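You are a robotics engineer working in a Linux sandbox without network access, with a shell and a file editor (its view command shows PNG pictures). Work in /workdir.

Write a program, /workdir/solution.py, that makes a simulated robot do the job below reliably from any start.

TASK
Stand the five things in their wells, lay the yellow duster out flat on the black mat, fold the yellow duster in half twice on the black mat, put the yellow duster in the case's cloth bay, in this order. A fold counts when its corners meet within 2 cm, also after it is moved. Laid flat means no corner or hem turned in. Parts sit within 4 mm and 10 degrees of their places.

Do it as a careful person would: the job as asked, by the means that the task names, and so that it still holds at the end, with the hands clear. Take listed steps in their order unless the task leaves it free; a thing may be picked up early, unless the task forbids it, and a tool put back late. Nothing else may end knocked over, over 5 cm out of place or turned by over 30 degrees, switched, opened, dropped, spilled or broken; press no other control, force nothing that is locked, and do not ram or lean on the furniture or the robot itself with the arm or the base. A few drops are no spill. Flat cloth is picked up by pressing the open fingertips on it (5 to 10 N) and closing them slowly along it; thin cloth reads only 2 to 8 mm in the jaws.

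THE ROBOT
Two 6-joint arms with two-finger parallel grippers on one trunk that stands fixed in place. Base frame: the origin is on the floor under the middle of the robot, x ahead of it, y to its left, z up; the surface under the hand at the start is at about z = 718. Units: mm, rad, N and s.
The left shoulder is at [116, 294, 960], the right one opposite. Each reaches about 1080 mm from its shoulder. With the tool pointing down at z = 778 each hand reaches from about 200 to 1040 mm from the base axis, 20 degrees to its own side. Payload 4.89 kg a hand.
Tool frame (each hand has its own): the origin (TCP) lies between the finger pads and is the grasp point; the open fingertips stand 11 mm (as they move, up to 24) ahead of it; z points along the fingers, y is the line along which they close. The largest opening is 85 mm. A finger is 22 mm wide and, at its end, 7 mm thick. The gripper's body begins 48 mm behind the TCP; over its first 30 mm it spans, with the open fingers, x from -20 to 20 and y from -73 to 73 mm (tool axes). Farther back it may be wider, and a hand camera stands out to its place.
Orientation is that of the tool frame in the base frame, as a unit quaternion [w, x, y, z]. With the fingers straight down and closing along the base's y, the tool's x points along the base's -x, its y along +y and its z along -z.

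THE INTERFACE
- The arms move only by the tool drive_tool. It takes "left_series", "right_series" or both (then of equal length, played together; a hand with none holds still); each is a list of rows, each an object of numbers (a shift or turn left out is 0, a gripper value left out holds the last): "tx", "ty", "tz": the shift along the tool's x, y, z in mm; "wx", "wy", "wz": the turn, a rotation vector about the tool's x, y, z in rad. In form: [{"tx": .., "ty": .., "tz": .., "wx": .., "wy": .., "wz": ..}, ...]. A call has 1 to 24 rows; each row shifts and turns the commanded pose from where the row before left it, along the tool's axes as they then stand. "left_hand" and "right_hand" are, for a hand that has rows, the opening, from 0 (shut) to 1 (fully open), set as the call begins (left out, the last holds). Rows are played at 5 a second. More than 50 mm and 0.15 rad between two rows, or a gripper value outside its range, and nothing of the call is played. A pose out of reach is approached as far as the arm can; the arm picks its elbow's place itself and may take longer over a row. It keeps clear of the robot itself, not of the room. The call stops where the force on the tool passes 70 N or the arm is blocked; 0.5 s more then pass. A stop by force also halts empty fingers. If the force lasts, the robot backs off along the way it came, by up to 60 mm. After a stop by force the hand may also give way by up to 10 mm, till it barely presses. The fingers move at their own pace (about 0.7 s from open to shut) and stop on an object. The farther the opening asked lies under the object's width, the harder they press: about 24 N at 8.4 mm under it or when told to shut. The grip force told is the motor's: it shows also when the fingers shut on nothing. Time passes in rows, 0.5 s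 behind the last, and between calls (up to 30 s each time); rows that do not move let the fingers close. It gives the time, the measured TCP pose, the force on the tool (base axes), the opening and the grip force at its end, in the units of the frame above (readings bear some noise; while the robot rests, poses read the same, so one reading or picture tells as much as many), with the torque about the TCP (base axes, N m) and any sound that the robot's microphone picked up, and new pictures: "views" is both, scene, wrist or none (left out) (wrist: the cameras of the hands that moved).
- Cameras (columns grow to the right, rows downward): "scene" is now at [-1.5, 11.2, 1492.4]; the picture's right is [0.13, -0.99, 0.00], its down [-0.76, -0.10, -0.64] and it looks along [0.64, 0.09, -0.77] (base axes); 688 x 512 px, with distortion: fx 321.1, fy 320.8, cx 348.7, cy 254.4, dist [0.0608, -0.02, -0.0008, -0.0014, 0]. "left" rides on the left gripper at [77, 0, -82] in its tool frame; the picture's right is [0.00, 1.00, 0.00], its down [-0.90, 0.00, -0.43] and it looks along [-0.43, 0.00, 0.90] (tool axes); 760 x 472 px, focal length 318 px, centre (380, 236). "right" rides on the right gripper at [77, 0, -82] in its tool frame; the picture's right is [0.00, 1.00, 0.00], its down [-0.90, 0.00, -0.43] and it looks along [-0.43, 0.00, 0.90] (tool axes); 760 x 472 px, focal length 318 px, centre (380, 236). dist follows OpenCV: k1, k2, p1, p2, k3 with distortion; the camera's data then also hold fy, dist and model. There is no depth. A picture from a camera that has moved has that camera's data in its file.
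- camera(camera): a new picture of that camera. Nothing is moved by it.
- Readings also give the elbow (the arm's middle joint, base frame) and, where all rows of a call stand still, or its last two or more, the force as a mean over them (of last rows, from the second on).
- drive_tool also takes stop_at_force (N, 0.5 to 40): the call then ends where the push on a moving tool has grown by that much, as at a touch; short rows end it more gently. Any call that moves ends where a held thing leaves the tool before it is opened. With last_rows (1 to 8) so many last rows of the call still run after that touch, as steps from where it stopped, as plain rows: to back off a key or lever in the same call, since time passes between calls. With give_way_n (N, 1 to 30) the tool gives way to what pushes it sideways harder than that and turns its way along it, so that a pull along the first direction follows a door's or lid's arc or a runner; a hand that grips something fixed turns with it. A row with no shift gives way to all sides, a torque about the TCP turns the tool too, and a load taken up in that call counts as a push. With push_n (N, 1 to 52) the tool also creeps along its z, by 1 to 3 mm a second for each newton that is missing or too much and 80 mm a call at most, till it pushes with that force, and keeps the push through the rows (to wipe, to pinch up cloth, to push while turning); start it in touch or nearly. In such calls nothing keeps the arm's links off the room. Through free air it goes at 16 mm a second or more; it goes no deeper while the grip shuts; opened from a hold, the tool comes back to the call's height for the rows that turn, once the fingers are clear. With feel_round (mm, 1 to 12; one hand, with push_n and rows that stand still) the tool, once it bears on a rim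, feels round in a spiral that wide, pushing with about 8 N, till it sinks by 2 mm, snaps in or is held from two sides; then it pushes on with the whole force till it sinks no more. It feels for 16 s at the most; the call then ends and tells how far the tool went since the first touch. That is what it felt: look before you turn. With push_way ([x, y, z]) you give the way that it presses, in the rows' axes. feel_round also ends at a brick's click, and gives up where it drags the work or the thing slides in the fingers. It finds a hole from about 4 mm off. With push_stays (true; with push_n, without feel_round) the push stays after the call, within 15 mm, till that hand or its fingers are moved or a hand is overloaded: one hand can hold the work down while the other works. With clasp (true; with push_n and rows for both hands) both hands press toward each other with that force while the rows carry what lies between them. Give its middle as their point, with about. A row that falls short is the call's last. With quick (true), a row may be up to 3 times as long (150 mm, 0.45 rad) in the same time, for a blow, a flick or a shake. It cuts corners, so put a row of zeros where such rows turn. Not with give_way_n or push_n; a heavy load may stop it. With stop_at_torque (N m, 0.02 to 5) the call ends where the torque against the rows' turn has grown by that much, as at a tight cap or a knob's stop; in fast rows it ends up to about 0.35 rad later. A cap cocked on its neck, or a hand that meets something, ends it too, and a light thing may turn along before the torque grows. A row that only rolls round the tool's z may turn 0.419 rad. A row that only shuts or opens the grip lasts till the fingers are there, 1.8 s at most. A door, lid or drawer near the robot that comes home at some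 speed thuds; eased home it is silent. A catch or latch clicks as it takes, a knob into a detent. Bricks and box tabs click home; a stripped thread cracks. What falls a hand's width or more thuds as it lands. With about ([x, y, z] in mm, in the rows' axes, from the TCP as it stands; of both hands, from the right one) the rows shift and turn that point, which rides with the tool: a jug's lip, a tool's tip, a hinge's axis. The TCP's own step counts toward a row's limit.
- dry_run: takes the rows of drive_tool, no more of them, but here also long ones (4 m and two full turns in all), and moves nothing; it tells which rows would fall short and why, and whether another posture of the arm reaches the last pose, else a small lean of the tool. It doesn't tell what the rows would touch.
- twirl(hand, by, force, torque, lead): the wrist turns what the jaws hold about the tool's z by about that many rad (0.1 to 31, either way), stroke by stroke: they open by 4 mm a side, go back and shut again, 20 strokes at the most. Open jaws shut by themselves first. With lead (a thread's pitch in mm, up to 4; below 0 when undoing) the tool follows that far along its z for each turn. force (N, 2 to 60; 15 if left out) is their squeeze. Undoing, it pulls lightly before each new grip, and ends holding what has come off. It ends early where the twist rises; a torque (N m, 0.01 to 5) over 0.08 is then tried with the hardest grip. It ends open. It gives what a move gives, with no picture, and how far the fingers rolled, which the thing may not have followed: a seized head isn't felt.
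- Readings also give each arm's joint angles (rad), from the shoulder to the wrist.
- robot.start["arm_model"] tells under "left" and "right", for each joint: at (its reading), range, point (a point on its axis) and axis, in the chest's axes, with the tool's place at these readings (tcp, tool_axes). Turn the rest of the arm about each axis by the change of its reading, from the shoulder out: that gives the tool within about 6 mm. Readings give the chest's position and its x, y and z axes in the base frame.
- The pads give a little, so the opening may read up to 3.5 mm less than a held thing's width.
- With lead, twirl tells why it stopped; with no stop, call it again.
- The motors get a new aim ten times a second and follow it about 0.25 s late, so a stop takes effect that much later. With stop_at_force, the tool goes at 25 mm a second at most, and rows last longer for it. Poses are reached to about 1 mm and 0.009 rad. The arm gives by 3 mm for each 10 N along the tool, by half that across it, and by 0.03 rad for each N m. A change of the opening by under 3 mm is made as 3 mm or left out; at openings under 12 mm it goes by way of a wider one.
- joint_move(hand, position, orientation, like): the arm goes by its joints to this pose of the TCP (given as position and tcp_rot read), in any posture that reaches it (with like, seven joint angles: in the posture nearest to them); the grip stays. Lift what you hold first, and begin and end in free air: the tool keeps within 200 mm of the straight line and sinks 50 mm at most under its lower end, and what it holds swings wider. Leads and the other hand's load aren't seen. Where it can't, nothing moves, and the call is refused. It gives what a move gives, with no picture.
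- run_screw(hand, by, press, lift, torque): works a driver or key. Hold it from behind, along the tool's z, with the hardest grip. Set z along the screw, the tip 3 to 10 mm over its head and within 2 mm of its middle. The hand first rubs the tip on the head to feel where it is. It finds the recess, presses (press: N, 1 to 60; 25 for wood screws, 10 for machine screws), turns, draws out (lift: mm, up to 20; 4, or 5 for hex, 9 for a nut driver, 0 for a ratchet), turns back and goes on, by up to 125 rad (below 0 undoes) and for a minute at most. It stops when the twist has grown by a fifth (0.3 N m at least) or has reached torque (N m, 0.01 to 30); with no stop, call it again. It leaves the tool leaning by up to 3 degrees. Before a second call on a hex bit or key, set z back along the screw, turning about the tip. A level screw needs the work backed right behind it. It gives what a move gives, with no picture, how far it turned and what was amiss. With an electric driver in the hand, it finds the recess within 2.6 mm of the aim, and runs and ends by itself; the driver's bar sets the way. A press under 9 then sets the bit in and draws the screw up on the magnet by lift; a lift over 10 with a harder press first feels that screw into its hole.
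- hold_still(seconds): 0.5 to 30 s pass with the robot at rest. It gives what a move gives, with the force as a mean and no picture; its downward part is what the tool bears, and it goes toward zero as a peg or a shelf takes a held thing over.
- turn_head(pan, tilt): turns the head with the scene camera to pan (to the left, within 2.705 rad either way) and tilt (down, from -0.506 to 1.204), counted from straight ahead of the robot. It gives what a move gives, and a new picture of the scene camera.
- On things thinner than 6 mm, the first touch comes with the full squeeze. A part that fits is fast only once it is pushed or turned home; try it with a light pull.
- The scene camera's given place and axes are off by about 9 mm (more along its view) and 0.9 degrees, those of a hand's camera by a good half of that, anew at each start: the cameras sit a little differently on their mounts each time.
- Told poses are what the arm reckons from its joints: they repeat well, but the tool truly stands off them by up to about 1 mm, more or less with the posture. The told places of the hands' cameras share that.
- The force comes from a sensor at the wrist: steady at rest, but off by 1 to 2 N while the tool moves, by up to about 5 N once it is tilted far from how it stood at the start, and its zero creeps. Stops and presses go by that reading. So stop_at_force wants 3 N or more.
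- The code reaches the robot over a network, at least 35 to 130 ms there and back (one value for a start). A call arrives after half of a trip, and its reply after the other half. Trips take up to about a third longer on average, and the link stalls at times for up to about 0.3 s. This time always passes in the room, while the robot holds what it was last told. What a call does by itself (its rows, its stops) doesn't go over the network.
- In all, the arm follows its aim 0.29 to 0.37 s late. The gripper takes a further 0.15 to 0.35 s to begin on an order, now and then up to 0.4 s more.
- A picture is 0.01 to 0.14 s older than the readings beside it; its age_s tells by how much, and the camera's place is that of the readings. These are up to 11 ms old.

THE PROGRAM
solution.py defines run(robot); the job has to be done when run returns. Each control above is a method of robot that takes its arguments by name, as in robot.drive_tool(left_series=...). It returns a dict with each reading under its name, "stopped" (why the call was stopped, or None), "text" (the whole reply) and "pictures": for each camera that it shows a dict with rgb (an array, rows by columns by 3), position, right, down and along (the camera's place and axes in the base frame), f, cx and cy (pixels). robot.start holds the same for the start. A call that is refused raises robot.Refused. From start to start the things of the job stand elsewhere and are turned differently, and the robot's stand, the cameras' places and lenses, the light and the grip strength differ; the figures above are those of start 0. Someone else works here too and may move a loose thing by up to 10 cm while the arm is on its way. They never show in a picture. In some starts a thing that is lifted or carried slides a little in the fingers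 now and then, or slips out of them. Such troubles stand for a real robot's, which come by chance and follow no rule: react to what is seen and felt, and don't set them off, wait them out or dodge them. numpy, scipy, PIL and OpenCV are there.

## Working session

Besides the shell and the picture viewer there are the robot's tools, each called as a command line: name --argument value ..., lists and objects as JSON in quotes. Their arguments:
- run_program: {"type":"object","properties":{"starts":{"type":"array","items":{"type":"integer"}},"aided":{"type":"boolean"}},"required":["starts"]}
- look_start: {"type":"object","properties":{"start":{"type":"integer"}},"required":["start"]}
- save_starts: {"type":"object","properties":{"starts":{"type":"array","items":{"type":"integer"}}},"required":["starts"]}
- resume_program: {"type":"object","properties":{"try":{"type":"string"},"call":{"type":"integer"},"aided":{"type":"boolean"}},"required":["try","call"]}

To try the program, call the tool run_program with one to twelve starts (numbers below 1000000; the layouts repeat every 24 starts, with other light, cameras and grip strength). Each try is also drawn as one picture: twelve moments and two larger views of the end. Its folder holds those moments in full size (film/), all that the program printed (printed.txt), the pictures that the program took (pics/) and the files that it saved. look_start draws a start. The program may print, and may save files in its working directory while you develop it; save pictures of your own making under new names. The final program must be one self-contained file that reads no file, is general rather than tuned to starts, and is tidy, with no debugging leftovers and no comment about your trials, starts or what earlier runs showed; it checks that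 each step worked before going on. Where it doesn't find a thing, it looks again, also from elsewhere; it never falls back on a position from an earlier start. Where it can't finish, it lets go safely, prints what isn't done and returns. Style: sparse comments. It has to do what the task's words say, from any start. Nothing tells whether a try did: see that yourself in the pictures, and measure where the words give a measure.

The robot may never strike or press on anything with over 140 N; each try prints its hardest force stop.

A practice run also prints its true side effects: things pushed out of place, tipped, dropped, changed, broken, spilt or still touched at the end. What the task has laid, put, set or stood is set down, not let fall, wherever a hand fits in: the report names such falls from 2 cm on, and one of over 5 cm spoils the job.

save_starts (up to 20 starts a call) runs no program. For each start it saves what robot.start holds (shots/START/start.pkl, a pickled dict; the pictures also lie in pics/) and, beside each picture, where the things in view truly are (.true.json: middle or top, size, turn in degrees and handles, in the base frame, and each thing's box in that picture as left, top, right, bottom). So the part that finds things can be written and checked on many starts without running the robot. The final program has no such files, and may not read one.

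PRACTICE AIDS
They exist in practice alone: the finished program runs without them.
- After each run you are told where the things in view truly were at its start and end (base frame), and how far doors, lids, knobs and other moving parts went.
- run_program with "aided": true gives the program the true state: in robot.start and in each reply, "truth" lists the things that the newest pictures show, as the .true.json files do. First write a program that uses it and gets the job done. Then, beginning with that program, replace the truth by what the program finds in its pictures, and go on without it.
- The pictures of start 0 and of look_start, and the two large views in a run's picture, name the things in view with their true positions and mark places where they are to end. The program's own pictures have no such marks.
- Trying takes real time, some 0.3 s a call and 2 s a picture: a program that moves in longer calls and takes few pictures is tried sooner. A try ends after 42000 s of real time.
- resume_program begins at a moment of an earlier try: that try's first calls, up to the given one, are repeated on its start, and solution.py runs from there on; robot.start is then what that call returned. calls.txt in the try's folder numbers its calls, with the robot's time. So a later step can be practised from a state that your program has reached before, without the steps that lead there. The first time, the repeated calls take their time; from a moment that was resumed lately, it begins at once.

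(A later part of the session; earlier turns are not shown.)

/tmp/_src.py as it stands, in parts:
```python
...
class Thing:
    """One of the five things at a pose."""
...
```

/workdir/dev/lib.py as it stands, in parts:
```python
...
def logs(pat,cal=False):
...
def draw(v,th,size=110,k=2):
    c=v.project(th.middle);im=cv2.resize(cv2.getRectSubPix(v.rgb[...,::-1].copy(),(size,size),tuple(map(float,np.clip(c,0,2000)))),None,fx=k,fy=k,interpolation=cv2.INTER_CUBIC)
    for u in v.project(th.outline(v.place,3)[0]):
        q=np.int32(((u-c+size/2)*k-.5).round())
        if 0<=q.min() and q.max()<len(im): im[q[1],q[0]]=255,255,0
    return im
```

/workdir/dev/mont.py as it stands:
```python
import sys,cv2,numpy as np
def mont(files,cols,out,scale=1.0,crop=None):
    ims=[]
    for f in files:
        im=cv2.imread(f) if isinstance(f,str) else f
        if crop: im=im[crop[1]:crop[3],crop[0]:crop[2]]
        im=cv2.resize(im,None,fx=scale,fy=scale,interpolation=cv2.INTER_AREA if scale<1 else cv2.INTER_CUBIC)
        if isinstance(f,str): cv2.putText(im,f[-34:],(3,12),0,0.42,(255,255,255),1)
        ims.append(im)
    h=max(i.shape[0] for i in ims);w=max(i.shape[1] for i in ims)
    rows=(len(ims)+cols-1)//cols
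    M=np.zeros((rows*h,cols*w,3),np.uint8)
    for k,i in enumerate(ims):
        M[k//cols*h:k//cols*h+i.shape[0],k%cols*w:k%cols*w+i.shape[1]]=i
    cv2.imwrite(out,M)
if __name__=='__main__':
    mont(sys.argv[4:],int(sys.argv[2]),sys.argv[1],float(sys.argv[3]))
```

```bash
cd /workdir && cat src/d_things.py
```

```text
# ---------------------------------------------------------------- the five things

SIZES = {"cleaner": (38, 38, 85), "oil": (29, 29, 68), "tuner": (42, 24, 46), "tin": (52, 52, 40),
         "slide": (24, 24, 60)}
# Round things as convex parts, each a list of (radius, height); the first part is the coloured one.
PROFILES = {"cleaner": [[(19, 1.5), (19, 68.5), (17.5, 70.5)], [(10, 70.5), (10, 85.5)]],
            "oil": [[(14.5, 1.5), (14.5, 53.5), (13, 56)], [(7.5, 56), (7.5, 68.3)]],
            "tin": [[(26, 1.5), (26, 34), (24.3, 39.7)]],
            "slide": [[(12, 0), (12, 60)]]}
TOP_RINGS = {"tin": 23.2, "slide": 9.3}


def ramp(value, low, high):
    return np.clip((value - low) / (high - low), 0, 1)


def tint(name, colours):
    """How much white-balanced colours look like those of a thing, from 0 to 1."""
    logs = np.log(colours + 12)
    a, b = logs[..., 0] - logs[..., 1], logs[..., 1] - logs[..., 2]
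    if name == "cleaner":
        return ramp(-b, 0.08, 0.2) * ramp(-a, -0.08, 0.02)
    if name == "oil":
        return ramp(-a, 0.03, 0.18) * ramp(b, 0.08, 0.16)
    if name == "tuner":
        return ramp(-b, 0.1, 0.22) * ramp(a, 0.06, 0.16)
    if name == "tin":
        return ramp(a + 0.3 * b, 0.42, 0.55) * ramp(b, 0.06, 0.14) * ramp(a - b, -0.3, -0.05)
    return ramp(b, 0.27, 0.42) * ramp(b - a, -0.18, -0.03) * ramp(a, -0.05, 0.05)


def yellowness(colours):
    return (colours[..., :2].min(axis=-1) - colours[..., 2]) / (colours.max(axis=-1) + 10)


def ground_level(points, grow=0.0):
    level = np.where(inside(points, TABLE), 0.0, -200.0)
    for box in [BOARD, CASE] + WALLS:
        level[inside(points, box, grow)] = box[5]
    return level


class Thing:
    """One of the five things at a pose."""

    def __init__(self, name, middle, axes):
        self.name, self.middle, self.axes = name, np.asarray(middle, float), axes
        self.half = np.array(SIZES[name]) / 2
        self.round = name in PROFILES

    def solid(self):
        return self.middle, self.axes, self.half, self.round

    def moved(self, shift, rot=np.eye(3)):
        return Thing(self.name, shift + rot @ self.middle, rot @ self.axes)

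    def to_room(self, local):
        return self.middle + np.asarray(local) @ self.axes.T

    def skin(self, parts=None, around=12, levels=4):
        """Points all over its surface."""
        if not self.round:
            cube = np.array(list(itertools.product(np.linspace(-1, 1, levels + 1), repeat=3)))
            return self.to_room(cube[np.sum(np.abs(cube) == 1, axis=1) >= 2] * self.half)
        ring = np.array([heading(a) for a in np.linspace(0, 2 * np.pi, around, endpoint=False)])
        rings = [ring * r + UP * (z - self.half[2]) for part in PROFILES[self.name][:parts]
                 for r, z in list(np.linspace(part[0], part[1], levels)) + part[2:]]
        return self.to_room(np.vstack(rings))

    def crown(self, eye):
        """Points of the cap, lid, display or bore that are seen from eye."""
        eye = (eye - self.middle) @ self.axes + UP * self.half[2]
        points = np.array([(-1, -1, 0), (-1, 1, 0), (1, -1, 0), (1, 1, 0)]) * self.half
        parts = PROFILES.get(self.name, ())
        if len(parts) > 1:
            points = np.vstack([points * 0.2 + UP * (2 * self.half[2] - down) for down in (3, 11)])
            seen = ~hidden(points, eye, parts[:1])
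        else:
            points = points * (0.35 if self.round else np.array([0.72, 0.4, 0])) + UP * 2 * self.half[2]
            seen = np.full(4, eye[2] > 2 * self.half[2] + 0.25 * length(eye[:2]))
        return self.to_room(points[seen] - UP * self.half[2])

    def twins(self):
        """Poses in which its coloured part fills about the same room."""
        if not self.round:
            return [Thing(self.name, self.middle, self.axes @ turn([0, k * np.pi / 2, 0])) for k in (1, 2, 3)]
        cap = 2 * self.half[2] - PROFILES[self.name][0][-1][1]
        return [Thing(self.name, self.to_room(-UP * cap), self.axes @ turn([np.pi, 0, 0]))]

    def outline(self, eye, spacing=5.0):
        """The edges seen from eye, as points and tangents."""
        eye = (eye - self.middle) @ self.axes + UP * self.half[2]
        edges = []
        if self.round:
            parts = PROFILES[self.name]
            for part in parts:
                edges += [(points[seen], along[seen]) for points, along in lathe_edges(part, eye, spacing)
                          for seen in [~hidden(points, eye, [other for other in parts if other is not part])]]
            if self.name in TOP_RINGS and eye[2] > 2 * self.half[2] + 0.2 * length(eye[:2]):
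                edges.append(circle(TOP_RINGS[self.name], 2 * self.half[2], spacing * 0.7))
        else:
            eye = eye - UP * self.half[2]
            for (i, j, k), sj, sk in itertools.product(((0, 1, 2), (1, 2, 0), (2, 0, 1)), (-1, 1), (-1, 1)):
                if (eye[j] * sj > self.half[j]) != (eye[k] * sk > self.half[k]):
                    points = np.zeros((int(2 * self.half[i] / spacing), 3))
                    points[:, i] = np.linspace(-1, 1, len(points)) * (self.half[i] - 3)
                    points[:, j], points[:, k] = sj * (self.half[j] - 0.4), sk * (self.half[k] - 0.4)
                    edges.append((points + UP * self.half[2], np.tile(np.eye(3)[i], (len(points), 1))))
        points, along = (np.vstack(part) for part in zip(*edges))
        return self.to_room(points - UP * self.half[2]), along @ self.axes.T


def circle(radius, z, spacing):
    angles = np.linspace(0, 2 * np.pi, int(2 * np.pi * radius / spacing), endpoint=False)
    ring = np.column_stack([np.cos(angles), np.sin(angles), 0 * angles])
    return ring * radius + UP * z, ring[:, [1, 0, 2]] * [-1, 1, 0]


def lathe_edges(profile, eye, spacing):
    """The outline of a convex round part: its rims where one side of them is seen, and its two flanks."""
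    corners = np.array([(0, profile[0][1])] + profile + [(0, profile[-1][1])], float)
    normals = np.diff(corners, axis=0)[:, ::-1] * [1, -1]
    for (radius, z), below, above in zip(profile, normals, normals[1:]):
        points, along = circle(radius, z, spacing)
        sight = np.column_stack([points[:, :2] @ eye[:2] / radius - radius, eye[2] - points[:, 2]])
        edge = (sight @ below > 0) != (sight @ above > 0)
        yield points[edge], along[edge]
    (radius, low), (_, high) = profile[:2]
    for side in (-1, 1) if length(eye[:2]) > radius * 1.2 else ():
        count = int((high - low) * length(unit(eye)[:2]) / spacing)
        flank = heading(bearing(eye) + side * np.arccos(radius / length(eye[:2]))) * radius
        yield flank + UP * np.linspace(low + 2, high - 2, count)[:, None], np.tile(UP, (count, 1))


def hidden(points, eye, parts):
    sight = (eye - points) / length(eye - points)[:, None]
    probes = points + sight * np.array([2, 5, 9, 14, 22, 35])[:, None, None]
    covered = np.zeros(len(points), bool)
    for part in parts:
        covered |= np.any((length(probes[..., :2]) < part[0][0]) & (probes[..., 2] > part[0][1])
                          & (probes[..., 2] < part[-1][1]), axis=0)
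    return covered


class Evidence:
    """What one picture tells about one of the things."""

    def __init__(self, view, name, white, bench, others=()):
        self.view = view
        colours = view.smooth * np.float32(white.mean() / white)
        logs = np.log(colours + 25)
        self.tint = tint(name, colours).astype(np.float32)
        self.layers = np.dstack([logs.mean(axis=2), 2 * (logs[..., 0] - logs[..., 1]),
                                 2 * (logs[..., 1] - logs[..., 2])])
        dx, dy = (cv2.Sobel(self.layers, cv2.CV_32F, *order) / 8 for order in ((1, 0), (0, 1)))
        self.tensor = np.dstack([np.sum(a * b, axis=2) for a, b in ((dx, dx), (dx, dy), (dy, dy))])
        self.usable = view.clear.copy()
        for other in others:
            self.usable &= ~view.shadow(other.skin())
        rows, columns = np.indices(view.grey.shape)
        self.telling = self.usable.copy()
        if name in ("tin", "slide"):
            # The floor and the duster have much the same colours as these two.
            over_table = inside(bench.to_local(view.on_level(np.dstack([columns, rows]), bench.origin[2])), TABLE, -8)
            blobs, _ = ndimage.label(over_table & (yellowness(colours) > 0.3))
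            large = np.bincount(blobs.ravel()) > 5000 * view.scale(bench.to_room(MAT)) ** 2
            self.telling &= over_table & ~ndimage.binary_dilation(large[blobs] & (blobs > 0), iterations=3)
        bright = colours.max(axis=2) / white.mean()
        light, dark, plain = ramp(bright, 0.5, 0.8), ramp(-bright, -0.7, -0.45), 1 - self.tint
        self.crown = {"cleaner": plain * light, "oil": plain * (0.4 + 0.6 * dark), "slide": dark}.get(name, plain)

    def lines(self, thing, spacing):
        """Outline points, their pixels and their outward normals in the picture."""
        points, along = thing.outline(self.view.place, spacing)
        pixels = self.view.project(points)
        normals = (self.view.project(points + along) - pixels)[:, ::-1] * [1, -1]
        return points, pixels, normals / np.maximum(length(normals), 1e-9)[:, None]

    def scores(self, thing, shifts):
        """For shifted copies of a thing: how well edges and colour fit, and how much of it is in view."""
        _, pixels, normals = self.lines(thing, 5.0)
        middle = self.view.project(thing.middle)
        slides = self.view.project(thing.middle + shifts)[:, None] - middle
        hull = cv2.convexHull(np.float32(self.view.project(thing.skin(1, levels=2))))[:, 0]
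        hull = np.vstack([hull, (hull + np.roll(hull, 1, axis=0)) / 2])
        centre = (hull.min(axis=0) + hull.max(axis=0)) / 2

        def at(places):
            spots = np.clip((places + slides).round().astype(int), 0, np.array(self.tint.shape[::-1]) - 1)
            return spots[..., 1], spots[..., 0]

        def mean(values, weights):
            return np.sum(values * weights, axis=1) / (weights.sum(axis=1) + 2)

        spots = at(pixels)
        tensor, seen = self.tensor[spots], self.usable[spots]
        across = np.sum(tensor * np.column_stack([normals[:, 0] ** 2, 2 * normals.prod(axis=1), normals[:, 1] ** 2]), 2)
        edges = mean((across / (tensor[..., 0] + tensor[..., 2] + 0.04 ** 2)) ** 2, seen)
        inner = at(np.vstack([centre + (hull - centre) * k for k in (0.75, 0.92)]))
        outer = at(centre + (hull - centre) * 1.3)
        colour = mean(self.tint[inner], self.telling[inner]) - mean(self.tint[outer], self.telling[outer])
        top = at(self.view.project(thing.crown(self.view.place)))
        return 0.6 * edges + 0.35 * colour + 0.2 * mean(self.crown[top] - 0.5, self.usable[top]), seen.mean(axis=1)

    def edges(self, thing, reach):
        """Outline points, the pixels of the edges found near them, and the normals there."""
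        points, pixels, normals = self.lines(thing, 2.5)
        steps = np.arange(-reach - 1, reach + 1.01, 0.25)
        lines = np.clip(pixels[:, None] + steps[:, None] * normals[:, None], -9, 9999).astype(np.float32)
        profile = cv2.remap(self.layers, lines, None, cv2.INTER_CUBIC)
        slope = length(ndimage.gaussian_filter1d(profile, 2.0, axis=1, order=1, mode="nearest")) * 4
        peaks = slope * (slope == ndimage.maximum_filter1d(slope, 5, axis=1)) * (np.abs(steps) < reach)
        best = (np.sqrt(peaks) * (1 - 0.5 * (steps / reach) ** 2)).argmax(axis=1)
        pixels = pixels + steps[best][:, None] * normals
        spots = np.clip(pixels.round().astype(int), 0, np.array(self.tint.shape[::-1]) - 1)
        found = self.usable[spots[:, 1], spots[:, 0]] & (peaks[np.arange(len(best)), best] > 0.025)
        return points[found], pixels[found], normals[found]


def fitness(evidence, thing, shifts=np.zeros((1, 3))):
    scores, shares = np.array([e.scores(thing, shifts) for e in evidence]).transpose(1, 0, 2)
    return np.sum(scores * shares, axis=0) / (shares.sum(axis=0) + 0.1 * len(evidence))


def snap(evidence, thing, reaches, leeway=(10, 10, 10, 0.3, 0.3, 0.3), axes=np.eye(3)):
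    """Draws a thing's outline onto the edges in the pictures. leeway is its likely error along and about axes."""
    def varied(x):
        return Thing(thing.name, thing.middle + axes @ (x * leeway)[:3], turn(axes @ (x * leeway)[3:]) @ thing.axes)

    def errors(x):
        now = varied(x)
        return np.concatenate([np.sum((view.project(now.to_room(local)) - pixels) * normals, axis=1)
                               for view, local, pixels, normals in edges])

    x = np.zeros(6)
    for reach in reaches:
        now = varied(x)
        edges = [(e.view, (points - now.middle) @ now.axes, pixels, normals) for e in evidence
                 for points, pixels, normals in [e.edges(now, max(2, reach * e.view.scale(now.middle)))]]
        for _ in range(4):
            miss = errors(x)
            slopes = np.column_stack([(errors(x + step) - miss) / 1e-3 for step in np.eye(6) * 1e-3])
            weighted = slopes.T / (1 + (miss / max(0.7, reach / 2)) ** 2)
            x = x - np.linalg.solve(weighted @ slopes + np.eye(6), weighted @ miss + x)
    return varied(x)


def attitudes(name):
    """Ways in which a thing may stand, lean or lie."""
    if name in PROFILES:
        rings = ((0, 1), (0.2, 6), (0.42, 10), (1.15, 20), (1.36, 20), (1.57, 24), (1.8, 20), (np.pi, 1))
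        return [turn(heading(a) * tilt) for tilt, count in rings[:6 if name == "slide" else 8]
                for a in np.linspace(0, 2 * np.pi, count, endpoint=False)]
    leans = [np.eye(3)] + [turn(heading(a * np.pi / 2) * tilt) for a in range(4) for tilt in (0.27, 0.52)]
    rests = [np.eye(3), turn([np.pi / 2, 0, 0]), turn([0, np.pi / 2, 0])]
    return [lean @ turn(UP * a) @ rest for lean in leans for rest in rests for a in np.arange(12) * np.pi / 12]


def likely_spots(evidence, name, bench):
    """Places on the bench where the pictures agree on a patch of a thing's colour."""
    xs, ys = np.arange(-560, 580, 4.0), np.arange(-310, 220, 4.0)
    points = np.array([bench.grid(xs, ys, z) for z in (15, 30, 45, 60, 75)])
    total, count = 0, 0
    for e in evidence:
        values = e.view.sample(e.tint * e.telling, points)
        near, wide = (ndimage.uniform_filter(values, (1, n, n)) for n in (SIZES[name][1] // 4 | 1, 31))
        total = total + np.sqrt(np.maximum(near - wide, 0))
        count = count + e.view.sample(e.usable, points)
    votes = total / (count + 0.5)
    for _ in range(4):
        best = np.unravel_index(votes.argmax(), votes.shape)
        if votes[best] < 0.1:
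            return
        yield points[best]
        votes[length((points - points[best])[..., :2]) < 45] = 0


def find_thing(evidence, name, bench, hunch=None):
    """The pose that explains the pictures best, and its score."""
    def judged(guess):
        fitted = snap(evidence, guess, (4, 3, 2, 1))
        points = bench.to_local(fitted.skin(around=24, levels=12))
        hover = abs((points[:, 2] - ground_level(points, -2)).min())
        return fitness(evidence, fitted)[0] - 0.15 * ramp(hover, 3, 25) + 0.02 * fitted.axes[2, 2], fitted

    def rested(spot, attitude):
        thing = Thing(name, spot, bench.axes @ attitude)
        skin = bench.to_local(thing.skin() + offsets[:, None])
        shifts = offsets + UP * (ground_level(skin, -3) - skin[..., 2]).max(axis=1)[:, None]
        scores = fitness(evidence, thing, shifts)
        return scores.max(), thing.moved(shifts[scores.argmax()])

    def improved(so_far, guesses, count):
        leaders = sorted(guesses, key=lambda pair: -pair[0])[:count]
        return max([so_far] + [judged(thing) for _, thing in leaders], key=lambda pair: pair[0])

    ticks = np.arange(-21, 21.1, 3)
    offsets = bench.grid(ticks, ticks).reshape(-1, 3) - bench.origin
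    best = judged(hunch) if hunch and evidence else (-1.0, None)
    for spot in likely_spots(evidence, name, bench) if evidence else ():
        tries = [rested(spot, attitude) for attitude in attitudes(name)]
        best = improved(improved(best, tries[:1], 1), tries, 7)
        best = improved(best, [(0, twin) for twin in best[1].twins()], 3)
        if best[0] > 0.6:
            return best
    if name in PROFILES and evidence:
        tiles = bench.grid(np.arange(-400, 300, 45), np.arange(-255, 140, 45), 35).reshape(-1, 3)
        best = improved(best, [rested(spot, np.eye(3)) for spot in tiles], 4)
    return best
```

```bash
cd /workdir && cat src/g_pack.py; cat dev/lib.py
```

```text
# ---------------------------------------------------------------- standing the things in their wells

# How far above a thing's foot the fingers end.
GRIP_LEVEL = {"tin": 20, "cleaner": 42, "oil": 31, "slide": 33, "tuner": 24}


def grips(name):
    """Ways to hold a thing: the tool's pose in the thing's frame, the thing's width there, and a cost."""
    size = SIZES[name]
    leans = np.radians([0, -12, 12, -24, 24, -36, 36, -47, -57, -66, -78, -90])
    for lean, inset, side in itertools.product(leans, (17, 11, 6), range(1 if name in PROFILES else 2)):
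        rot, width = facing(side * np.pi / 2, lean), size[1 - side]
        height = GRIP_LEVEL[name] + inset * np.cos(lean) + 9 * abs(np.sin(lean)) - size[2] / 2
        if lean or inset == 17:
            yield (UP * height - rot[:, 2] * (tip_reach(width) - inset), rot), width, lean ** 2 + (17 - inset) / 15


class Packer(Worker):

    def seat(self, name):
        return Thing(name, self.bench.to_room([*WELLS[name][:2], BAY_FLOOR + SIZES[name][2] / 2]), self.bench.axes)

    def let_go_at(self, name):
        """The short things are let go just above the bottom of their wells, as the fingers don't fit in."""
        return self.seat(name).moved(UP * max(0, FOAM_TOP + 3 - BAY_FLOOR - GRIP_LEVEL[name]))

    def seated(self, name):
        thing = self.things.get(name)
        return thing is not None and length(thing.middle - self.seat(name).middle) < 3.5 and thing.axes[2, 2] > 0.985

    def evidence(self, views, name):
        others = [thing for other, thing in self.things.items() if other != name]
        depth = (lambda view: length(self.things[name].middle - view.place)) if name in self.things else (lambda _: 1e4)
        return [Evidence(view, name, self.white, self.bench,
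                         [other for other in others if length(other.middle - view.place) < depth(view)])
                for view in views]

    def find_things(self, views=None):
        """Finds all five, with a closer look at those that are unclear or don't stand upright."""
        views = views or [view for place in OVERVIEWS for view in self.look_from(self.hand, *place)]
        scores, self.things = {}, {}
        for name in SIZES:
            scores[name], thing = find_thing(self.evidence(views, name), name, self.bench, self.seat(name))
            if scores[name] > 0.38:
                self.things[name] = thing
        for name in SIZES:
            thing = self.things.get(name)
            if thing and (self.seated(name) or scores[name] > 0.6 and thing.axes[2, 2] > 0.85):
                continue
            spots = [(-280, -190, 30), (120, -190, 30), (-80, -40, 30), MAT, (-400, 0, 0), (0, 200, 0)]
            for spot in [self.bench.to_local(thing.middle)] + spots if thing else spots:
                closer = [view for yaw in (-0.9, 0.9)
                          for view in self.look_from(self.hand, spot, 260, np.pi / 2 + yaw, 0.15)]
                self.things.pop(name, None)
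                score, thing = find_thing(self.evidence(closer, name), name, self.bench, thing or self.seat(name))
                if score > 0.45:
                    self.things[name] = thing
                    break

    def access(self, thing, grip, openings, obstacles, picking):
        """The best turn about a thing's own axis to reach it with a grip: (cost, tool pose, opening), or None."""
        chain, options = self.chain[self.hand], []
        axes = thing.axes
        if thing.round:
            axes = tool_axes(axes[:, 2], np.cross(UP, axes[:, 2]) if abs(axes[2, 2]) < 0.99 else self.bench.axes[:, 1])
        for angle in np.linspace(0, 2 * np.pi, 36 if thing.round else 2, endpoint=False):
            p, rot = compose((thing.middle, axes @ turn(UP * angle)), grip)
            back = unit(UP - rot[:, 2]) * 65 if picking else UP * 40
            joints = [chain.solve(p + back * k, rot, margin=0.03) for k in (0, 0.5, 1)]
            if any(q is None for q in joints) or np.abs(joints[0] - joints[2]).max() > 1:
                continue
            q = joints[0]
            strain = (2 * ramp(-q[2], -0.6, 0) ** 2 + 0.05 * abs(q[5]) + 0.5 * ramp(abs(q[5]), 2.85, 3.05)
                      + ramp(abs(np.cos(q[4])), 0.5, 1) + (1 + rot[2, 2]))
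            for narrower, opening in enumerate(openings):
                local = hand_balls(opening)
                balls = np.vstack([self.balls(self.hand, p + back * k, rot, q, local)
                                   for k, q in zip((0, 0.5, 1), joints)] + [placed(hand_balls(openings[-1] - 8), p, rot)])
                balls[:, 3] += np.minimum(balls[:, 3] - 3.7, 20) * 0.3
                gap = obstacles.gap(balls)
                if gap > 0.5:
                    options.append((strain + 3 / (gap + 1.5) + 0.15 * narrower, (p, rot), opening))
                if gap > 12:
                    break
        return min(options, key=lambda option: option[0], default=None)

    def plan(self, name, goal):
        """The best way to bring a thing to a goal: (cost, pick pose, opening, place pose, width), or None."""
        obstacles, plans = self.obstacles(without=[name]), []
        thing = self.things[name]
        for start in [thing] + (thing.twins() if name == "slide" and thing.axes[2, 2] < 0.5 else []):
            for grip, width, cost in grips(name):
                if plans and cost > min(plan[0] for plan in plans):
                    continue
                place = self.access(goal, grip, [width + 10], obstacles, False)
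                pick = place and self.access(start, grip, [width + 26, width + 16, width + 8], obstacles, True)
                if pick:
                    plans.append((cost + place[0] + pick[0], pick[1], pick[2], place[1], width))
        return min(plans, key=lambda plan: plan[0], default=None)

    def as_expected(self, view):
        """Whether the things that a picture shows well are still where they were."""
        for name, thing in self.things.items():
            evidence = self.evidence([view], name)
            if not self.seated(name) and evidence[0].scores(thing, np.zeros((1, 3)))[1] > 0.7:
                if fitness(evidence, snap(evidence, thing, (3, 2, 1), (1, 1, 1, 0.03, 0.03, 0.03))) < 0.25:
                    return False
        return True

    def pick(self, name, pose, opening, width):
        """Takes a thing up. Returns it as it lies in the tool's frame."""
        hand, thing = self.hand, self.things[name]
        p, rot = pose
        back = unit(UP - rot[:, 2])
        self.travel(hand, p + back * 65, rot, grip=opening)
        view = self.look(hand)
        if not self.as_expected(view):
            raise Trouble("something has been moved")
        seen = snap(self.evidence([view], name), thing, (3, 2, 1), (0.5, 0.5, 0.05, 0.002, 0.002, 0.02))
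        p, rot = compose((seen.middle, seen.axes), compose(inverse((thing.middle, thing.axes)), pose))
        if self.move(hand, p, rot, stop_at_force=8):
            self.move(hand, p + back * 65, rot)
            raise Trouble(f"the fingers met something at the {name}")
        self.jaws({hand: width + 3}, rows=2)
        self.jaws({hand: width - 12}, rows=3)
        if abs(self.width(hand) - width + 1) > 4:
            self.jaws({hand: opening}, rows=3)
            self.move(hand, p + back * 65, rot)
            raise Trouble(f"the {name} was missed")
        del self.things[name]
        held = seen.moved(*inverse(self.pose(hand)))
        self.move(hand, p + UP * 45, rot, step=20)
        return held

    def in_hand(self, held, width):
        """Looks how a thing now lies in the fingers."""
        if self.width(self.hand) < width - 5:
            raise Trouble(f"the {held.name} slipped from the fingers")
        view = self.look(self.hand)
        evidence = [Evidence(view, held.name, self.white, self.bench)]
        p, rot = view.tool
        ticks = np.arange(-12, 12.1, 1.5)
        shifts = np.array([(x, 0, z) for x in ticks for z in ticks])
        squared = tool_axes(held.axes[:, 2] * [1, 0, 1], np.array([0, 1.0, 0]))
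        if not held.round:
            squared = max((squared @ turn(UP * k * np.pi / 2) for k in range(4)), key=lambda a: np.sum(a * held.axes))
        held = Thing(held.name, held.middle * [1, 0, 1], squared)
        tries = []
        for angle in np.radians([0, -4, 4, -8, 8, -13, 13, -19, 19, -26, 26]):
            thing = held.moved(p, rot @ turn([0, angle, 0]))
            scores = fitness(evidence, thing, shifts @ rot.T)
            tries.append((scores.max(), thing.moved(rot @ shifts[scores.argmax()], np.eye(3))))
        guesses = [held.moved(p, rot)] + [thing for _, thing in sorted(tries, key=lambda pair: -pair[0])[:3]]
        fits = [snap(evidence, guess, (3, 2, 1, 0.7), (0.5, 0.1, 0.5, 0.002, 0.01, 0.002), rot) for guess in guesses]
        scores = [fitness(evidence, thing)[0] + 0.05 * (thing is fits[0]) for thing in fits]
        return fits[int(np.argmax(scores))].moved(*inverse(view.tool)), view

    def put(self, held, width, pose, goal):
        hand, name = self.hand, held.name
        foot = self.bench.to_local([goal.to_room(-UP * goal.half[2])])
        rim = (ground_level(foot) - foot[:, 2])[0]
        for _ in range(3):
            load = np.column_stack([held.skin(), np.full(len(held.skin()), 3.0)])
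            self.travel(hand, pose[0] + UP * (rim + 14), pose[1], load=load, step=35)
            held, view = self.in_hand(held, width)
            before, pose = pose, self.aligned(held, pose[1], goal)
            if length(pose[0] - before[0]) < 4:
                break
        self.lower(held, pose, rim, view)
        self.jaws({hand: width + 9}, rows=4)
        self.things[name] = goal
        p, rot = self.pose(hand)
        self.move(hand, p + unit(UP * 1.5 - rot[:, 2]) * 60, step=25)

    def lower(self, held, pose, rim, view):
        hand = self.hand
        p, rot = pose
        self.move(hand, p + UP * (rim + 5), rot, step=10)
        self.move(hand, p, rot, stop_at_force=6)

    @staticmethod
    def aligned(held, rot, goal):
        """The tool pose, with axes near rot, that brings a held thing to the goal."""
        axes = rot @ held.axes
        if held.round:
            axes = tool_axes(goal.axes[:, 2], axes[:, 1])
        else:
            axes = goal.axes @ turn(UP * np.pi * (axes[:, 0] @ goal.axes[:, 0] < 0))
        return compose((goal.middle, axes), inverse((held.middle, held.axes)))

    def goals(self):
        """What may be done next: a thing into its well, or else onto a free spot, to be taken anew from there."""
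        waiting = [name for name in GRIP_LEVEL if name in self.things and not self.seated(name)]
        yield from (self.let_go_at(name) for name in waiting)
        spots = list(itertools.product(range(-170, 111, 35), (-190,)))
        for name in waiting:
            others = np.array([t.middle for other, t in self.things.items() if other != name] + [np.zeros(3)])
            places = [self.bench.to_room([x, y, BOARD_TOP + SIZES[name][2] / 2]) for x, y in spots]
            for place in sorted(places, key=lambda p: -length(others - p).min())[:4]:
                if length(others - place).min() > 60:
                    yield Thing(name, place, self.bench.axes)

    def pack_next(self):
        for goal in self.goals():
            plan = self.plan(goal.name, goal)
            if plan:
                _, pick, opening, place, width = plan
                return self.put(self.pick(goal.name, pick, opening, width), width, place, goal)
        raise Trouble("what is left can't be reached")
import glob,pickle,json,sys,time,os
sys.path.insert(0,'/workdir/dev')
from mont import mont
SRC=''.join(open(f).read() for f in sorted(glob.glob('/workdir/src/[a-w]_*.py')))
open('/tmp/_src.py','w').write(SRC)
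exec(compile(SRC,'/tmp/_src.py','exec'))
np.set_printoptions(suppress=True,precision=2,linewidth=170)
STARTS=sorted(int(os.path.basename(d)) for d in glob.glob('/workdir/shots/*'))
def start(n): return pickle.load(open(f'/workdir/shots/{n}/start.pkl','rb'))
def truth(n):
    T={}
    for f in glob.glob(f'/workdir/shots/{n}/pics/*.true.json'):
        for t in json.load(open(f))['things']: T[t['name']]=t
    return T
def true_frame(T):
    m=T["case's cloth bay"];return Frame(np.array(m['top'])-UP*17,np.radians(m['yaw']))

def tool_of(r,h):
    w,x,y,z=r[h+'_tcp_rot'];return np.array(r[h+'_position']),Rotation.from_quat([x,y,z,w]).as_matrix()
def logs(pat,cal=False):
    for d in sorted(glob.glob('/workdir/runs/'+pat),key=lambda d:int(d.split('start')[1])):
        if not os.path.exists(d+'/log.pkl'): continue
        L=pickle.load(open(d+'/log.pkl','rb'));T={}
        for r in L:
            for t in r.get('truth',[]): T[t['name']]=t
        V=[View(p,np.zeros(6),tool_of(r,c),r[c+'_width']) for r in L[1:] for c,p in r['pictures'].items()]
        if not cal: yield d,V,T;continue
        m,m2,o,y=pickle.load(open(d+'/cal.pkl','rb'))
        for i,v in enumerate(V): v.remount(m2 if i<2 else m)
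        yield d,V,T,Frame(o,y)
def survey(V,n):
    class R: pass
    r=R();r.start=start(n);w=Worker(r);w.find_bench();F=w.bench
    L=V[2:];Rr=V[:2]
    s,F=match_sketch(L[0],F,(-70,0),(215,140),FOAM_TOP,70,np.radians(np.arange(-5,5.1)),3);S=[(L[0],F,(-70,0,FOAM_TOP))];sc=[s]
    for v in L[1:4]:
        s,f=match_sketch(v,F,(-170,0),(110,135),FOAM_TOP,40,np.radians(np.arange(-3,3.1)),2);sc.append(s);S.append((v,f,(-170,0,FOAM_TOP)))
    def mm(v):
        s,f=match_sketch(v,F,MAT[:2],(235,235),0,40,np.radians(np.arange(-3,3.1)),3);sc.append(s);return (v,f,MAT)
    S.append(mm(L[4]))
    m,F=calibrate(S,F)
    m2,_=calibrate([mm(v) for v in Rr],F,True)
    return m,m2,F,np.array(sc)
NAMES={'cleaner':'gloss cleaner bottle','oil':'string oil bottle','tuner':'pocket tuner','tin':'fret paste tin','slide':'brass slide'}
def draw(v,th,size=110,k=2):
    c=v.project(th.middle);im=cv2.resize(cv2.getRectSubPix(v.rgb[...,::-1].copy(),(size,size),tuple(map(float,np.clip(c,0,2000)))),None,fx=k,fy=k,interpolation=cv2.INTER_CUBIC)
    for u in v.project(th.outline(v.place,3)[0]):
        q=np.int32(((u-c+size/2)*k-.5).round())
        if 0<=q.min() and q.max()<len(im): im[q[1],q[0]]=255,255,0
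    return im
```

```bash
cd /workdir && cat dev/t8.py dev/t9.py dev/t11.py src/x_exp8.py src/x_common.py src/x_exp6.py src/x_exp7.py src/x_exp2.py src/x_exp3.py; cat dev/mont.py
```

```text
exec(open('/workdir/dev/lib.py').read())
for d,V,T,F in logs(sys.argv[1],True):
    white=np.median(V[2].sample(V[2].smooth,F.grid(np.arange(-200,0,10),np.arange(200,260,10))).reshape(-1,3),0)
    VV=[V[2],V[3],V[5],V[6]];found={};o=[];t0=time.time()
    for name in SIZES:
        E=[Evidence(v,name,white,F,found.values()) for v in VV]
        s,th=find_thing(E,name,F);t=T[NAMES[name]]
        if th is None: o.append(name+' none');continue
        found[name]=th
        o.append('%s %.2f %4.1f t%d/%d'%(name[:3],s,length(th.middle-t['centre']),np.degrees(np.arccos(th.axes[2,2])),t['tilt']))
    print(d[-3:],' | '.join(o),round(time.time()-t0))
    pickle.dump({k:(t.middle,t.axes) for k,t in found.items()},open(d+'/found.pkl','wb'))
exec(open('/workdir/dev/lib.py').read())
ims=[]
for d,V,T,F in logs('019_start2[13]',True):
    m,a=pickle.load(open(d+'/found.pkl','rb'))['tuner'];t=Thing('tuner',m,a)
    ims+=[draw(V[i],t) for i in (2,3,5,6)]
    E=[Evidence(V[i],'tuner',np.array([178,170,165.]),F) for i in (2,3,5,6)]
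    for u in [t]+t.twins():
        u=snap(E,u,(4,3,2,1));print(u.axes[2,2].round(2),fitness(E,u),np.array([e.scores(u,np.zeros((1,3))) for e in E]).ravel())
mont(ims,8,'/workdir/dev/m1.png')
exec(open('/workdir/dev/lib.py').read())
class R: pass
for d,V,T,F in logs(sys.argv[1],True):
    r=R();r.start=start(int(d.split('start')[1]));w=Packer(r);w.bench=F;w.hand='left';t0=time.time()
    w.things={k:Thing(k,m,a) for k,(m,a) in pickle.load(open(d+'/found.pkl','rb')).items()};o=[]
    for _ in range(8):
        if all(map(w.seated,SIZES)): break
        for g in w.goals():
            n=g.name;p=w.plan(n,g)
            if p:
                w.things[n]=w.seat(n) if length(g.middle-w.seat(n).middle)<20 else g;L=lambda R:np.degrees(np.arccos(-R[2,2]))*np.sign(-R[2,0]);q=w.chain['left'].solve(*p[3],0)
                o.append('%s c%.1f %d>%d +%d e%.2f'%(n[:3],p[0],L(p[1][1]),L(p[3][1]),p[2]-p[4],q[2]));break
        else: o.append('STUCK '+str([n for n in SIZES if not w.seated(n)]));break
    print(d[-3:],' | '.join(o),round(time.time()-t0))
import pickle,time
class Rec:
    def __init__(s,r): s.r=r;s.log=[r.start]
    def __getattr__(s,k): return getattr(s.r,k)
    def camera(s,**k):
        r=s.r.camera(**k);s.log.append({**s.w.reading,**r});return r
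def run(robot):
    t=time.time();robot=Rec(robot)
    w=robot.w=Worker(robot);w.find_bench()
    for a in ((MAT,430,np.pi),(MAT,400,np.pi/2)): w.look_from('right',*a)
    w.park('right')
    v,=w.look_from('left',(-60,-150,30),400,np.pi/2)
    s,w.bench=match_sketch(v,w.bench,(-70,0),(215,140),FOAM_TOP,70,np.radians(np.arange(-5,5.1)),3)
    for a in (((-150,-140,30),300,0.7,0.15),((-185,-5,43),200,np.pi/2+0.8),((0,-160,30),310,np.pi/2+.8,.15),(MAT,430,np.pi/2)):
        w.look_from('left',*a)
    print(time.strftime('%X'))
    pickle.dump(robot.log,open('log.pkl','wb'))

import pickle,time
class X:
    def __init__(s,robot):
        if 'arm_model' not in robot.start: print('no model');robot.start['arm_model']=pickle.load(open('/workdir/shots/0/start.pkl','rb'))['arm_model']
        s.robot=robot;s.b=Body(robot);s.T0=time.time();s.T={}
    def say(s,tag):
        r=s.b.reading
        print(tag,r['time_s'],round(time.time()-s.T0),*[(r[h+'_position'],r[h+'_force'],r[h+'_width']) for h in HANDS],(r['stopped'] or '')[:90])
    def look(s,c):
        r=s.robot.camera(camera=c)
        for t in r['truth']: s.T[t['name']]=t
        d=[t for t in r['truth'] if t['name']=='yellow duster']
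        if d: print('   ',d[0]['own_corners'],d[0]['lies_open'],d[0]['top_z'],{k:v for k,v in d[0].items() if k not in('own_corners','lies_open','top_z','name','centre','corners','box')});return np.array(d[0]['own_corners'])
    def frame(s):
        m=s.T["case's cloth bay"];a=np.radians(m['yaw']);s.ex=heading(a);s.ey=heading(a+np.pi/2);s.z=m['top'][2]-17
        s.bay=at_height(m['top'],s.z);s.mat=s.bay+365*s.ex-32*s.ey
    def M(s,x,y,z=0): return s.mat+x*s.ex+y*s.ey+z*UP
    def pinch(s,h,p,R,w=40,n=6):
        b=s.b
        b.move(h,at_height(p,s.z+70),R,grip=w)
        b.move(h,at_height(p,s.z+34),R)
        b.move(h,at_height(p,s.z+10),R,stop_at_force=4)
        b.jaws({h:0},rows=6,push_n=n);s.say('pinch '+h)
        b.move(h,at_height(p,s.z+32),R)
    def pinch2(s,T,w=40,n=6):
        b=s.b
        for hh,kw in ((70,dict(grip={h:w for h in T})),(33,{})):
            b.follow({h:[(at_height(p,s.z+hh),R)] for h,(p,R) in T.items()},**kw)
        b.follow({h:[(at_height(p,s.z+26),R)] for h,(p,R) in T.items()})
        b.jaws({h:w for h in T},rows=3,push_n=n);s.say('press')
        b.jaws({h:0 for h in T},rows=5,push_n=n);s.say('pinch')
    def over(s):
        b=s.b
        b.follow({'left':[(np.array([500,400,1000.]),facing(0))],'right':[(s.M(45,0,400),facing(bearing(-s.ex)))]})
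        return s.look('right')
    def L(s,c='right',tag=''):
        import io,contextlib
        with contextlib.redirect_stdout(io.StringIO()): C=s.look(c)
        if not hasattr(s,'mat'): s.frame()
        if C is None: return
        d=s.T['yellow duster']
        print(tag,((C-s.mat)@np.c_[s.ex,s.ey,UP]).round().astype(int).tolist(),d['lies_open'],d['top_z']-s.z,[(((s.b.pose(h)[0]-s.mat)@np.c_[s.ex,s.ey,UP]).round().astype(int).tolist(),s.b.width(h)) for h in HANDS],(s.b.reading['stopped'] or '')[:150])
        return C
    def say(s,t): pass
    def carry(s,off,R,pts,**kw):
        return s.b.follow({h:[(p+off[h],R[h]) for p in pts] for h in off},**kw)
def run(robot):
    x=X(robot);b=x.b
    C=x.L('scene');z=x.z
    RR={'right':facing(bearing(-x.ex)),'left':facing(bearing(-x.ex))}
    side={'left':x.ex,'right':-x.ex}
    C[3]+=x.ey*14-x.ex*14
    S={'left':at_height((C[3]+C[0])/2,z),'right':at_height((C[2]+C[1])/2,z)}
    b.follow({h:[(S[h]+UP*150,RR[h])] for h in HANDS})
    x.pinch2({h:(S[h]+side[h]*18,RR[h]) for h in HANDS},w=44)
    C=x.L(tag='pinched')
    m=(S['left']+S['right'])/2;off={h:-side[h]*140 for h in HANDS}
    x.carry(off,RR,[m+UP*200,x.M(0,-130,190)],step=30);x.L('scene')
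    x.carry(off,RR,[x.M(0,-80,160),x.M(0,-10,110),x.M(0,80,45),x.M(0,100,32)],step=20);x.L('left','end')
    b.jaws({'left':40,'right':40},rows=3)
    b.follow({h:[(b.pose(h)[0]+UP*70,b.pose(h)[1])] for h in HANDS});x.L('left')
    c=at_height(x.T['yellow duster']['centre'],z)
    RR={'right':facing(bearing(-x.ey)),'left':facing(bearing(x.ey))}
    off={'left':-x.ey*62,'right':x.ey*62}
    b.follow({h:[(c+off[h]*2.4+UP*120,RR[h])] for h in HANDS})
    x.pinch2({h:(c+off[h],RR[h]) for h in HANDS},w=50,n=8);x.L('left','pinched')
    x.carry(off,RR,[c+UP*200,x.M(120,32,190)],step=30);x.L('left')
    x.carry(off,RR,[x.M(70,32,160),x.M(0,32,110),x.M(-90,32,45),x.M(-130,32,34)],step=20);x.L('left','end')
    b.jaws({'left':40,'right':40},rows=3)
    b.follow({h:[(b.pose(h)[0]+UP*70,b.pose(h)[1])] for h in HANDS});x.L('left');x.L()
    b.move('right',np.array([450,-450,1050.]),facing(0))
def run(robot):
    x=X(robot);b=x.b
    C=x.L('scene');z=x.z
    K=(np.array(x.T['yellow duster']['corners'])-x.mat)@np.c_[x.ex,x.ey,UP];print(K.round().tolist())
    R=facing(bearing(x.ey))
    p=x.M(np.sort(K[:,0])[:2].mean()+O[0],K[:,1].mean()+O[1])
    b.move('left',p+UP*100,R,grip=W)
    x.pinch2({'left':(p,R)},w=W,n=8);x.L('left','pinched')
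    B=lambda u,h:(x.bay+u*x.ex+O[1]*x.ey+UP*h,R)
    for P in PATH:
        b.follow({'left':[B(*q) for q in P]},step=15);x.L('left')
    b.jaws({'left':W},rows=4)
    b.follow({'left':[B(P[-1][0],120)]});x.L('left')
    b.follow({'left':[B(0,220)]});x.L('left')
    print(((np.array(x.T['yellow duster']['corners'])-x.bay)@np.c_[x.ex,x.ey,UP]).round().tolist())
O=(8,0);W=40;PATH=[[(180,85),(140,105)],[(90,105)],[(30,80)],[(-30,65)],[(-75,52)]]
def run(robot):
    x=X(robot);b=x.b
    C=x.look('scene');x.frame();z=x.z
    inward=unit([0.55,0.8,0]);p=C[3]+inward*12
    R=facing(bearing(inward)-np.pi/2)
    x.pinch('right',p,R)
    b.move('right',at_height(p,z+470),R,step=40)
    robot.hold_still(seconds=1)
    C=x.look('scene')
    out=unit(at_height(C[0]-C[3],0))
    RL=facing(bearing(-out),1.3)
    b.move('left',C[0]+out*120+UP*30,RL,grip=50);x.look('left')
    C=x.look('scene')
    b.move('left',C[0]+out*4+UP*10,RL);x.look('left')
    b.jaws({'left':0},rows=4);x.say('air');x.look('left')
    # hang over the table's right edge and drag toward the case
    Rl=facing(bearing(x.ex)+0.0,0);Rl=facing(bearing(x.ey),0);Rr=facing(bearing(-x.ey),0)
    Rr=facing(bearing(-x.ex),0)
    b.follow({'left':[(x.M(120,-110,350),Rl)],'right':[(x.M(120,110,350),Rr)]},step=30);x.say('both');x.look('scene')
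    for w in (125,132,139,143):
        b.follow({'left':[(x.M(120,-w,350),Rl)],'right':[(x.M(120,w,350),Rr)]},step=10,stop_at_force=5);x.say('w%d'%w)
    x.look('scene');w=136
    P=[(230,330),(200,300),(-140,32)]
    b.follow({'left':[(x.M(u,-w,h),Rl) for u,h in P],'right':[(x.M(u,w,h),Rr) for u,h in P]},step=20);x.say('laid');x.look('scene');x.look('left');x.look('right')
    b.jaws({'left':30,'right':30},rows=3)
    b.follow({h:[(b.pose(h)[0]+UP*100,b.pose(h)[1])] for h in HANDS});x.look('left');x.look('right')
    b.move('left',np.array([560,450,1000.]),facing(0))
    b.move('right',x.M(0,0,280)+[110,0,0],facing(0,-0.3));x.look('right')
def run(robot):
    x=X(robot);b=x.b
    C=x.look('scene');x.frame();z=x.z
    Rl=facing(bearing(x.ey),0)
    Rr=facing(bearing(x.ex-x.ey)-np.pi/2+np.pi,0)
    Rr=facing(bearing(x.ey)-0.6,0)
    b.follow({'left':[(x.M(200,-110,370),Rl)],'right':[(x.M(200,110,370),Rr)]},step=30);x.say('both');x.look('scene');x.look('right')
    w=138
    P=[(330,370),(330,250),(270,120),(150,60),(-130,40)]
    b.follow({'left':[(x.M(u,-w,h),Rl) for u,h in P[:4]],'right':[(x.M(u,w,h),Rr) for u,h in P[:4]]},step=30);x.say('laid');x.look('scene')
    b.follow({'left':[(x.M(u,-w,h),Rl) for u,h in P[4:]],'right':[(x.M(u,w,h),Rr) for u,h in P[4:]]},step=30);x.say('laid');x.look('scene')
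    b.jaws({'left':40,'right':40},rows=3)
    b.follow({h:[(b.pose(h)[0]+UP*100,b.pose(h)[1])] for h in HANDS})
    C=x.over()
import sys,cv2,numpy as np
def mont(files,cols,out,scale=1.0,crop=None):
    ims=[]
    for f in files:
        im=cv2.imread(f) if isinstance(f,str) else f
        if crop: im=im[crop[1]:crop[3],crop[0]:crop[2]]
        im=cv2.resize(im,None,fx=scale,fy=scale,interpolation=cv2.INTER_AREA if scale<1 else cv2.INTER_CUBIC)
        if isinstance(f,str): cv2.putText(im,f[-34:],(3,12),0,0.42,(255,255,255),1)
        ims.append(im)
    h=max(i.shape[0] for i in ims);w=max(i.shape[1] for i in ims)
    rows=(len(ims)+cols-1)//cols
    M=np.zeros((rows*h,cols*w,3),np.uint8)
    for k,i in enumerate(ims):
        M[k//cols*h:k//cols*h+i.shape[0],k%cols*w:k%cols*w+i.shape[1]]=i
    cv2.imwrite(out,M)
if __name__=='__main__':
    mont(sys.argv[4:],int(sys.argv[2]),sys.argv[1],float(sys.argv[3]))
```

View /workdir/start0/pics/000_scene.png

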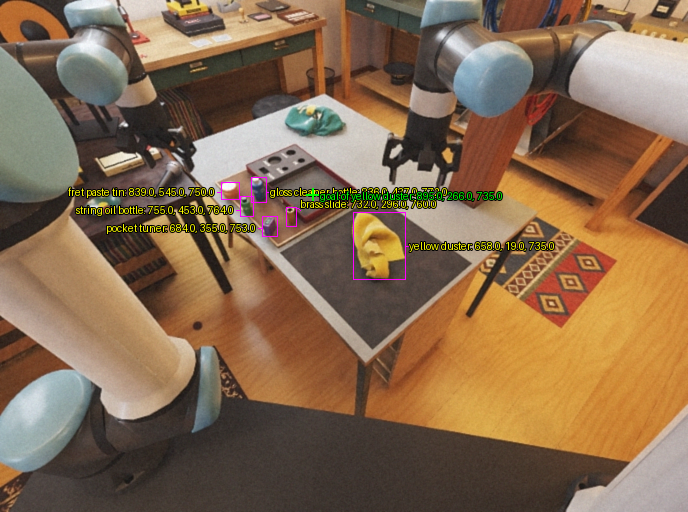

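```bash
cd /workdir && cat > dev/t9.py <<'E'
exec(open('/workdir/dev/lib.py').read())
ims=[]
for pat in ('019_start2[13]','019_start[25]'):
  for d,V,T,F in logs(pat,True):
    m,a=pickle.load(open(d+'/found.pkl','rb'))['tuner'];t=Thing('tuner',m,a)
    ims+=[draw(V[i],t,80,3) for i in (2,3,5,6)]
    print(d,T['pocket tuner'])
mont(ims,4,'/workdir/dev/m1.png')
E
python dev/t9.py
```

```text
/workdir/runs/019_start21 {'name': 'pocket tuner', 'centre': [954.0, 676.0, 742.0], 'size': [42.0, 24.0, 46.0], 'yaw': 29.0, 'tilt': 90, 'foot_top_z': [721.0, 763.0]}
/workdir/runs/019_start23 {'name': 'pocket tuner', 'centre': [662.0, 612.0, 746.0], 'size': [42.0, 24.0, 46.0], 'yaw': -35.0, 'tilt': 29, 'foot_top_z': [715.0, 778.0]}
/workdir/runs/019_start2 {'name': 'pocket tuner', 'centre': [753.0, 314.0, 752.0], 'size': [42.0, 24.0, 46.0], 'yaw': 135.0, 'tilt': 0, 'foot_top_z': [729.0, 775.0]}
/workdir/runs/019_start5 {'name': 'pocket tuner', 'centre': [641.0, 182.0, 751.0], 'size': [42.0, 24.0, 46.0], 'yaw': -132.0, 'tilt': 0, 'foot_top_z': [728.0, 774.0]}
```

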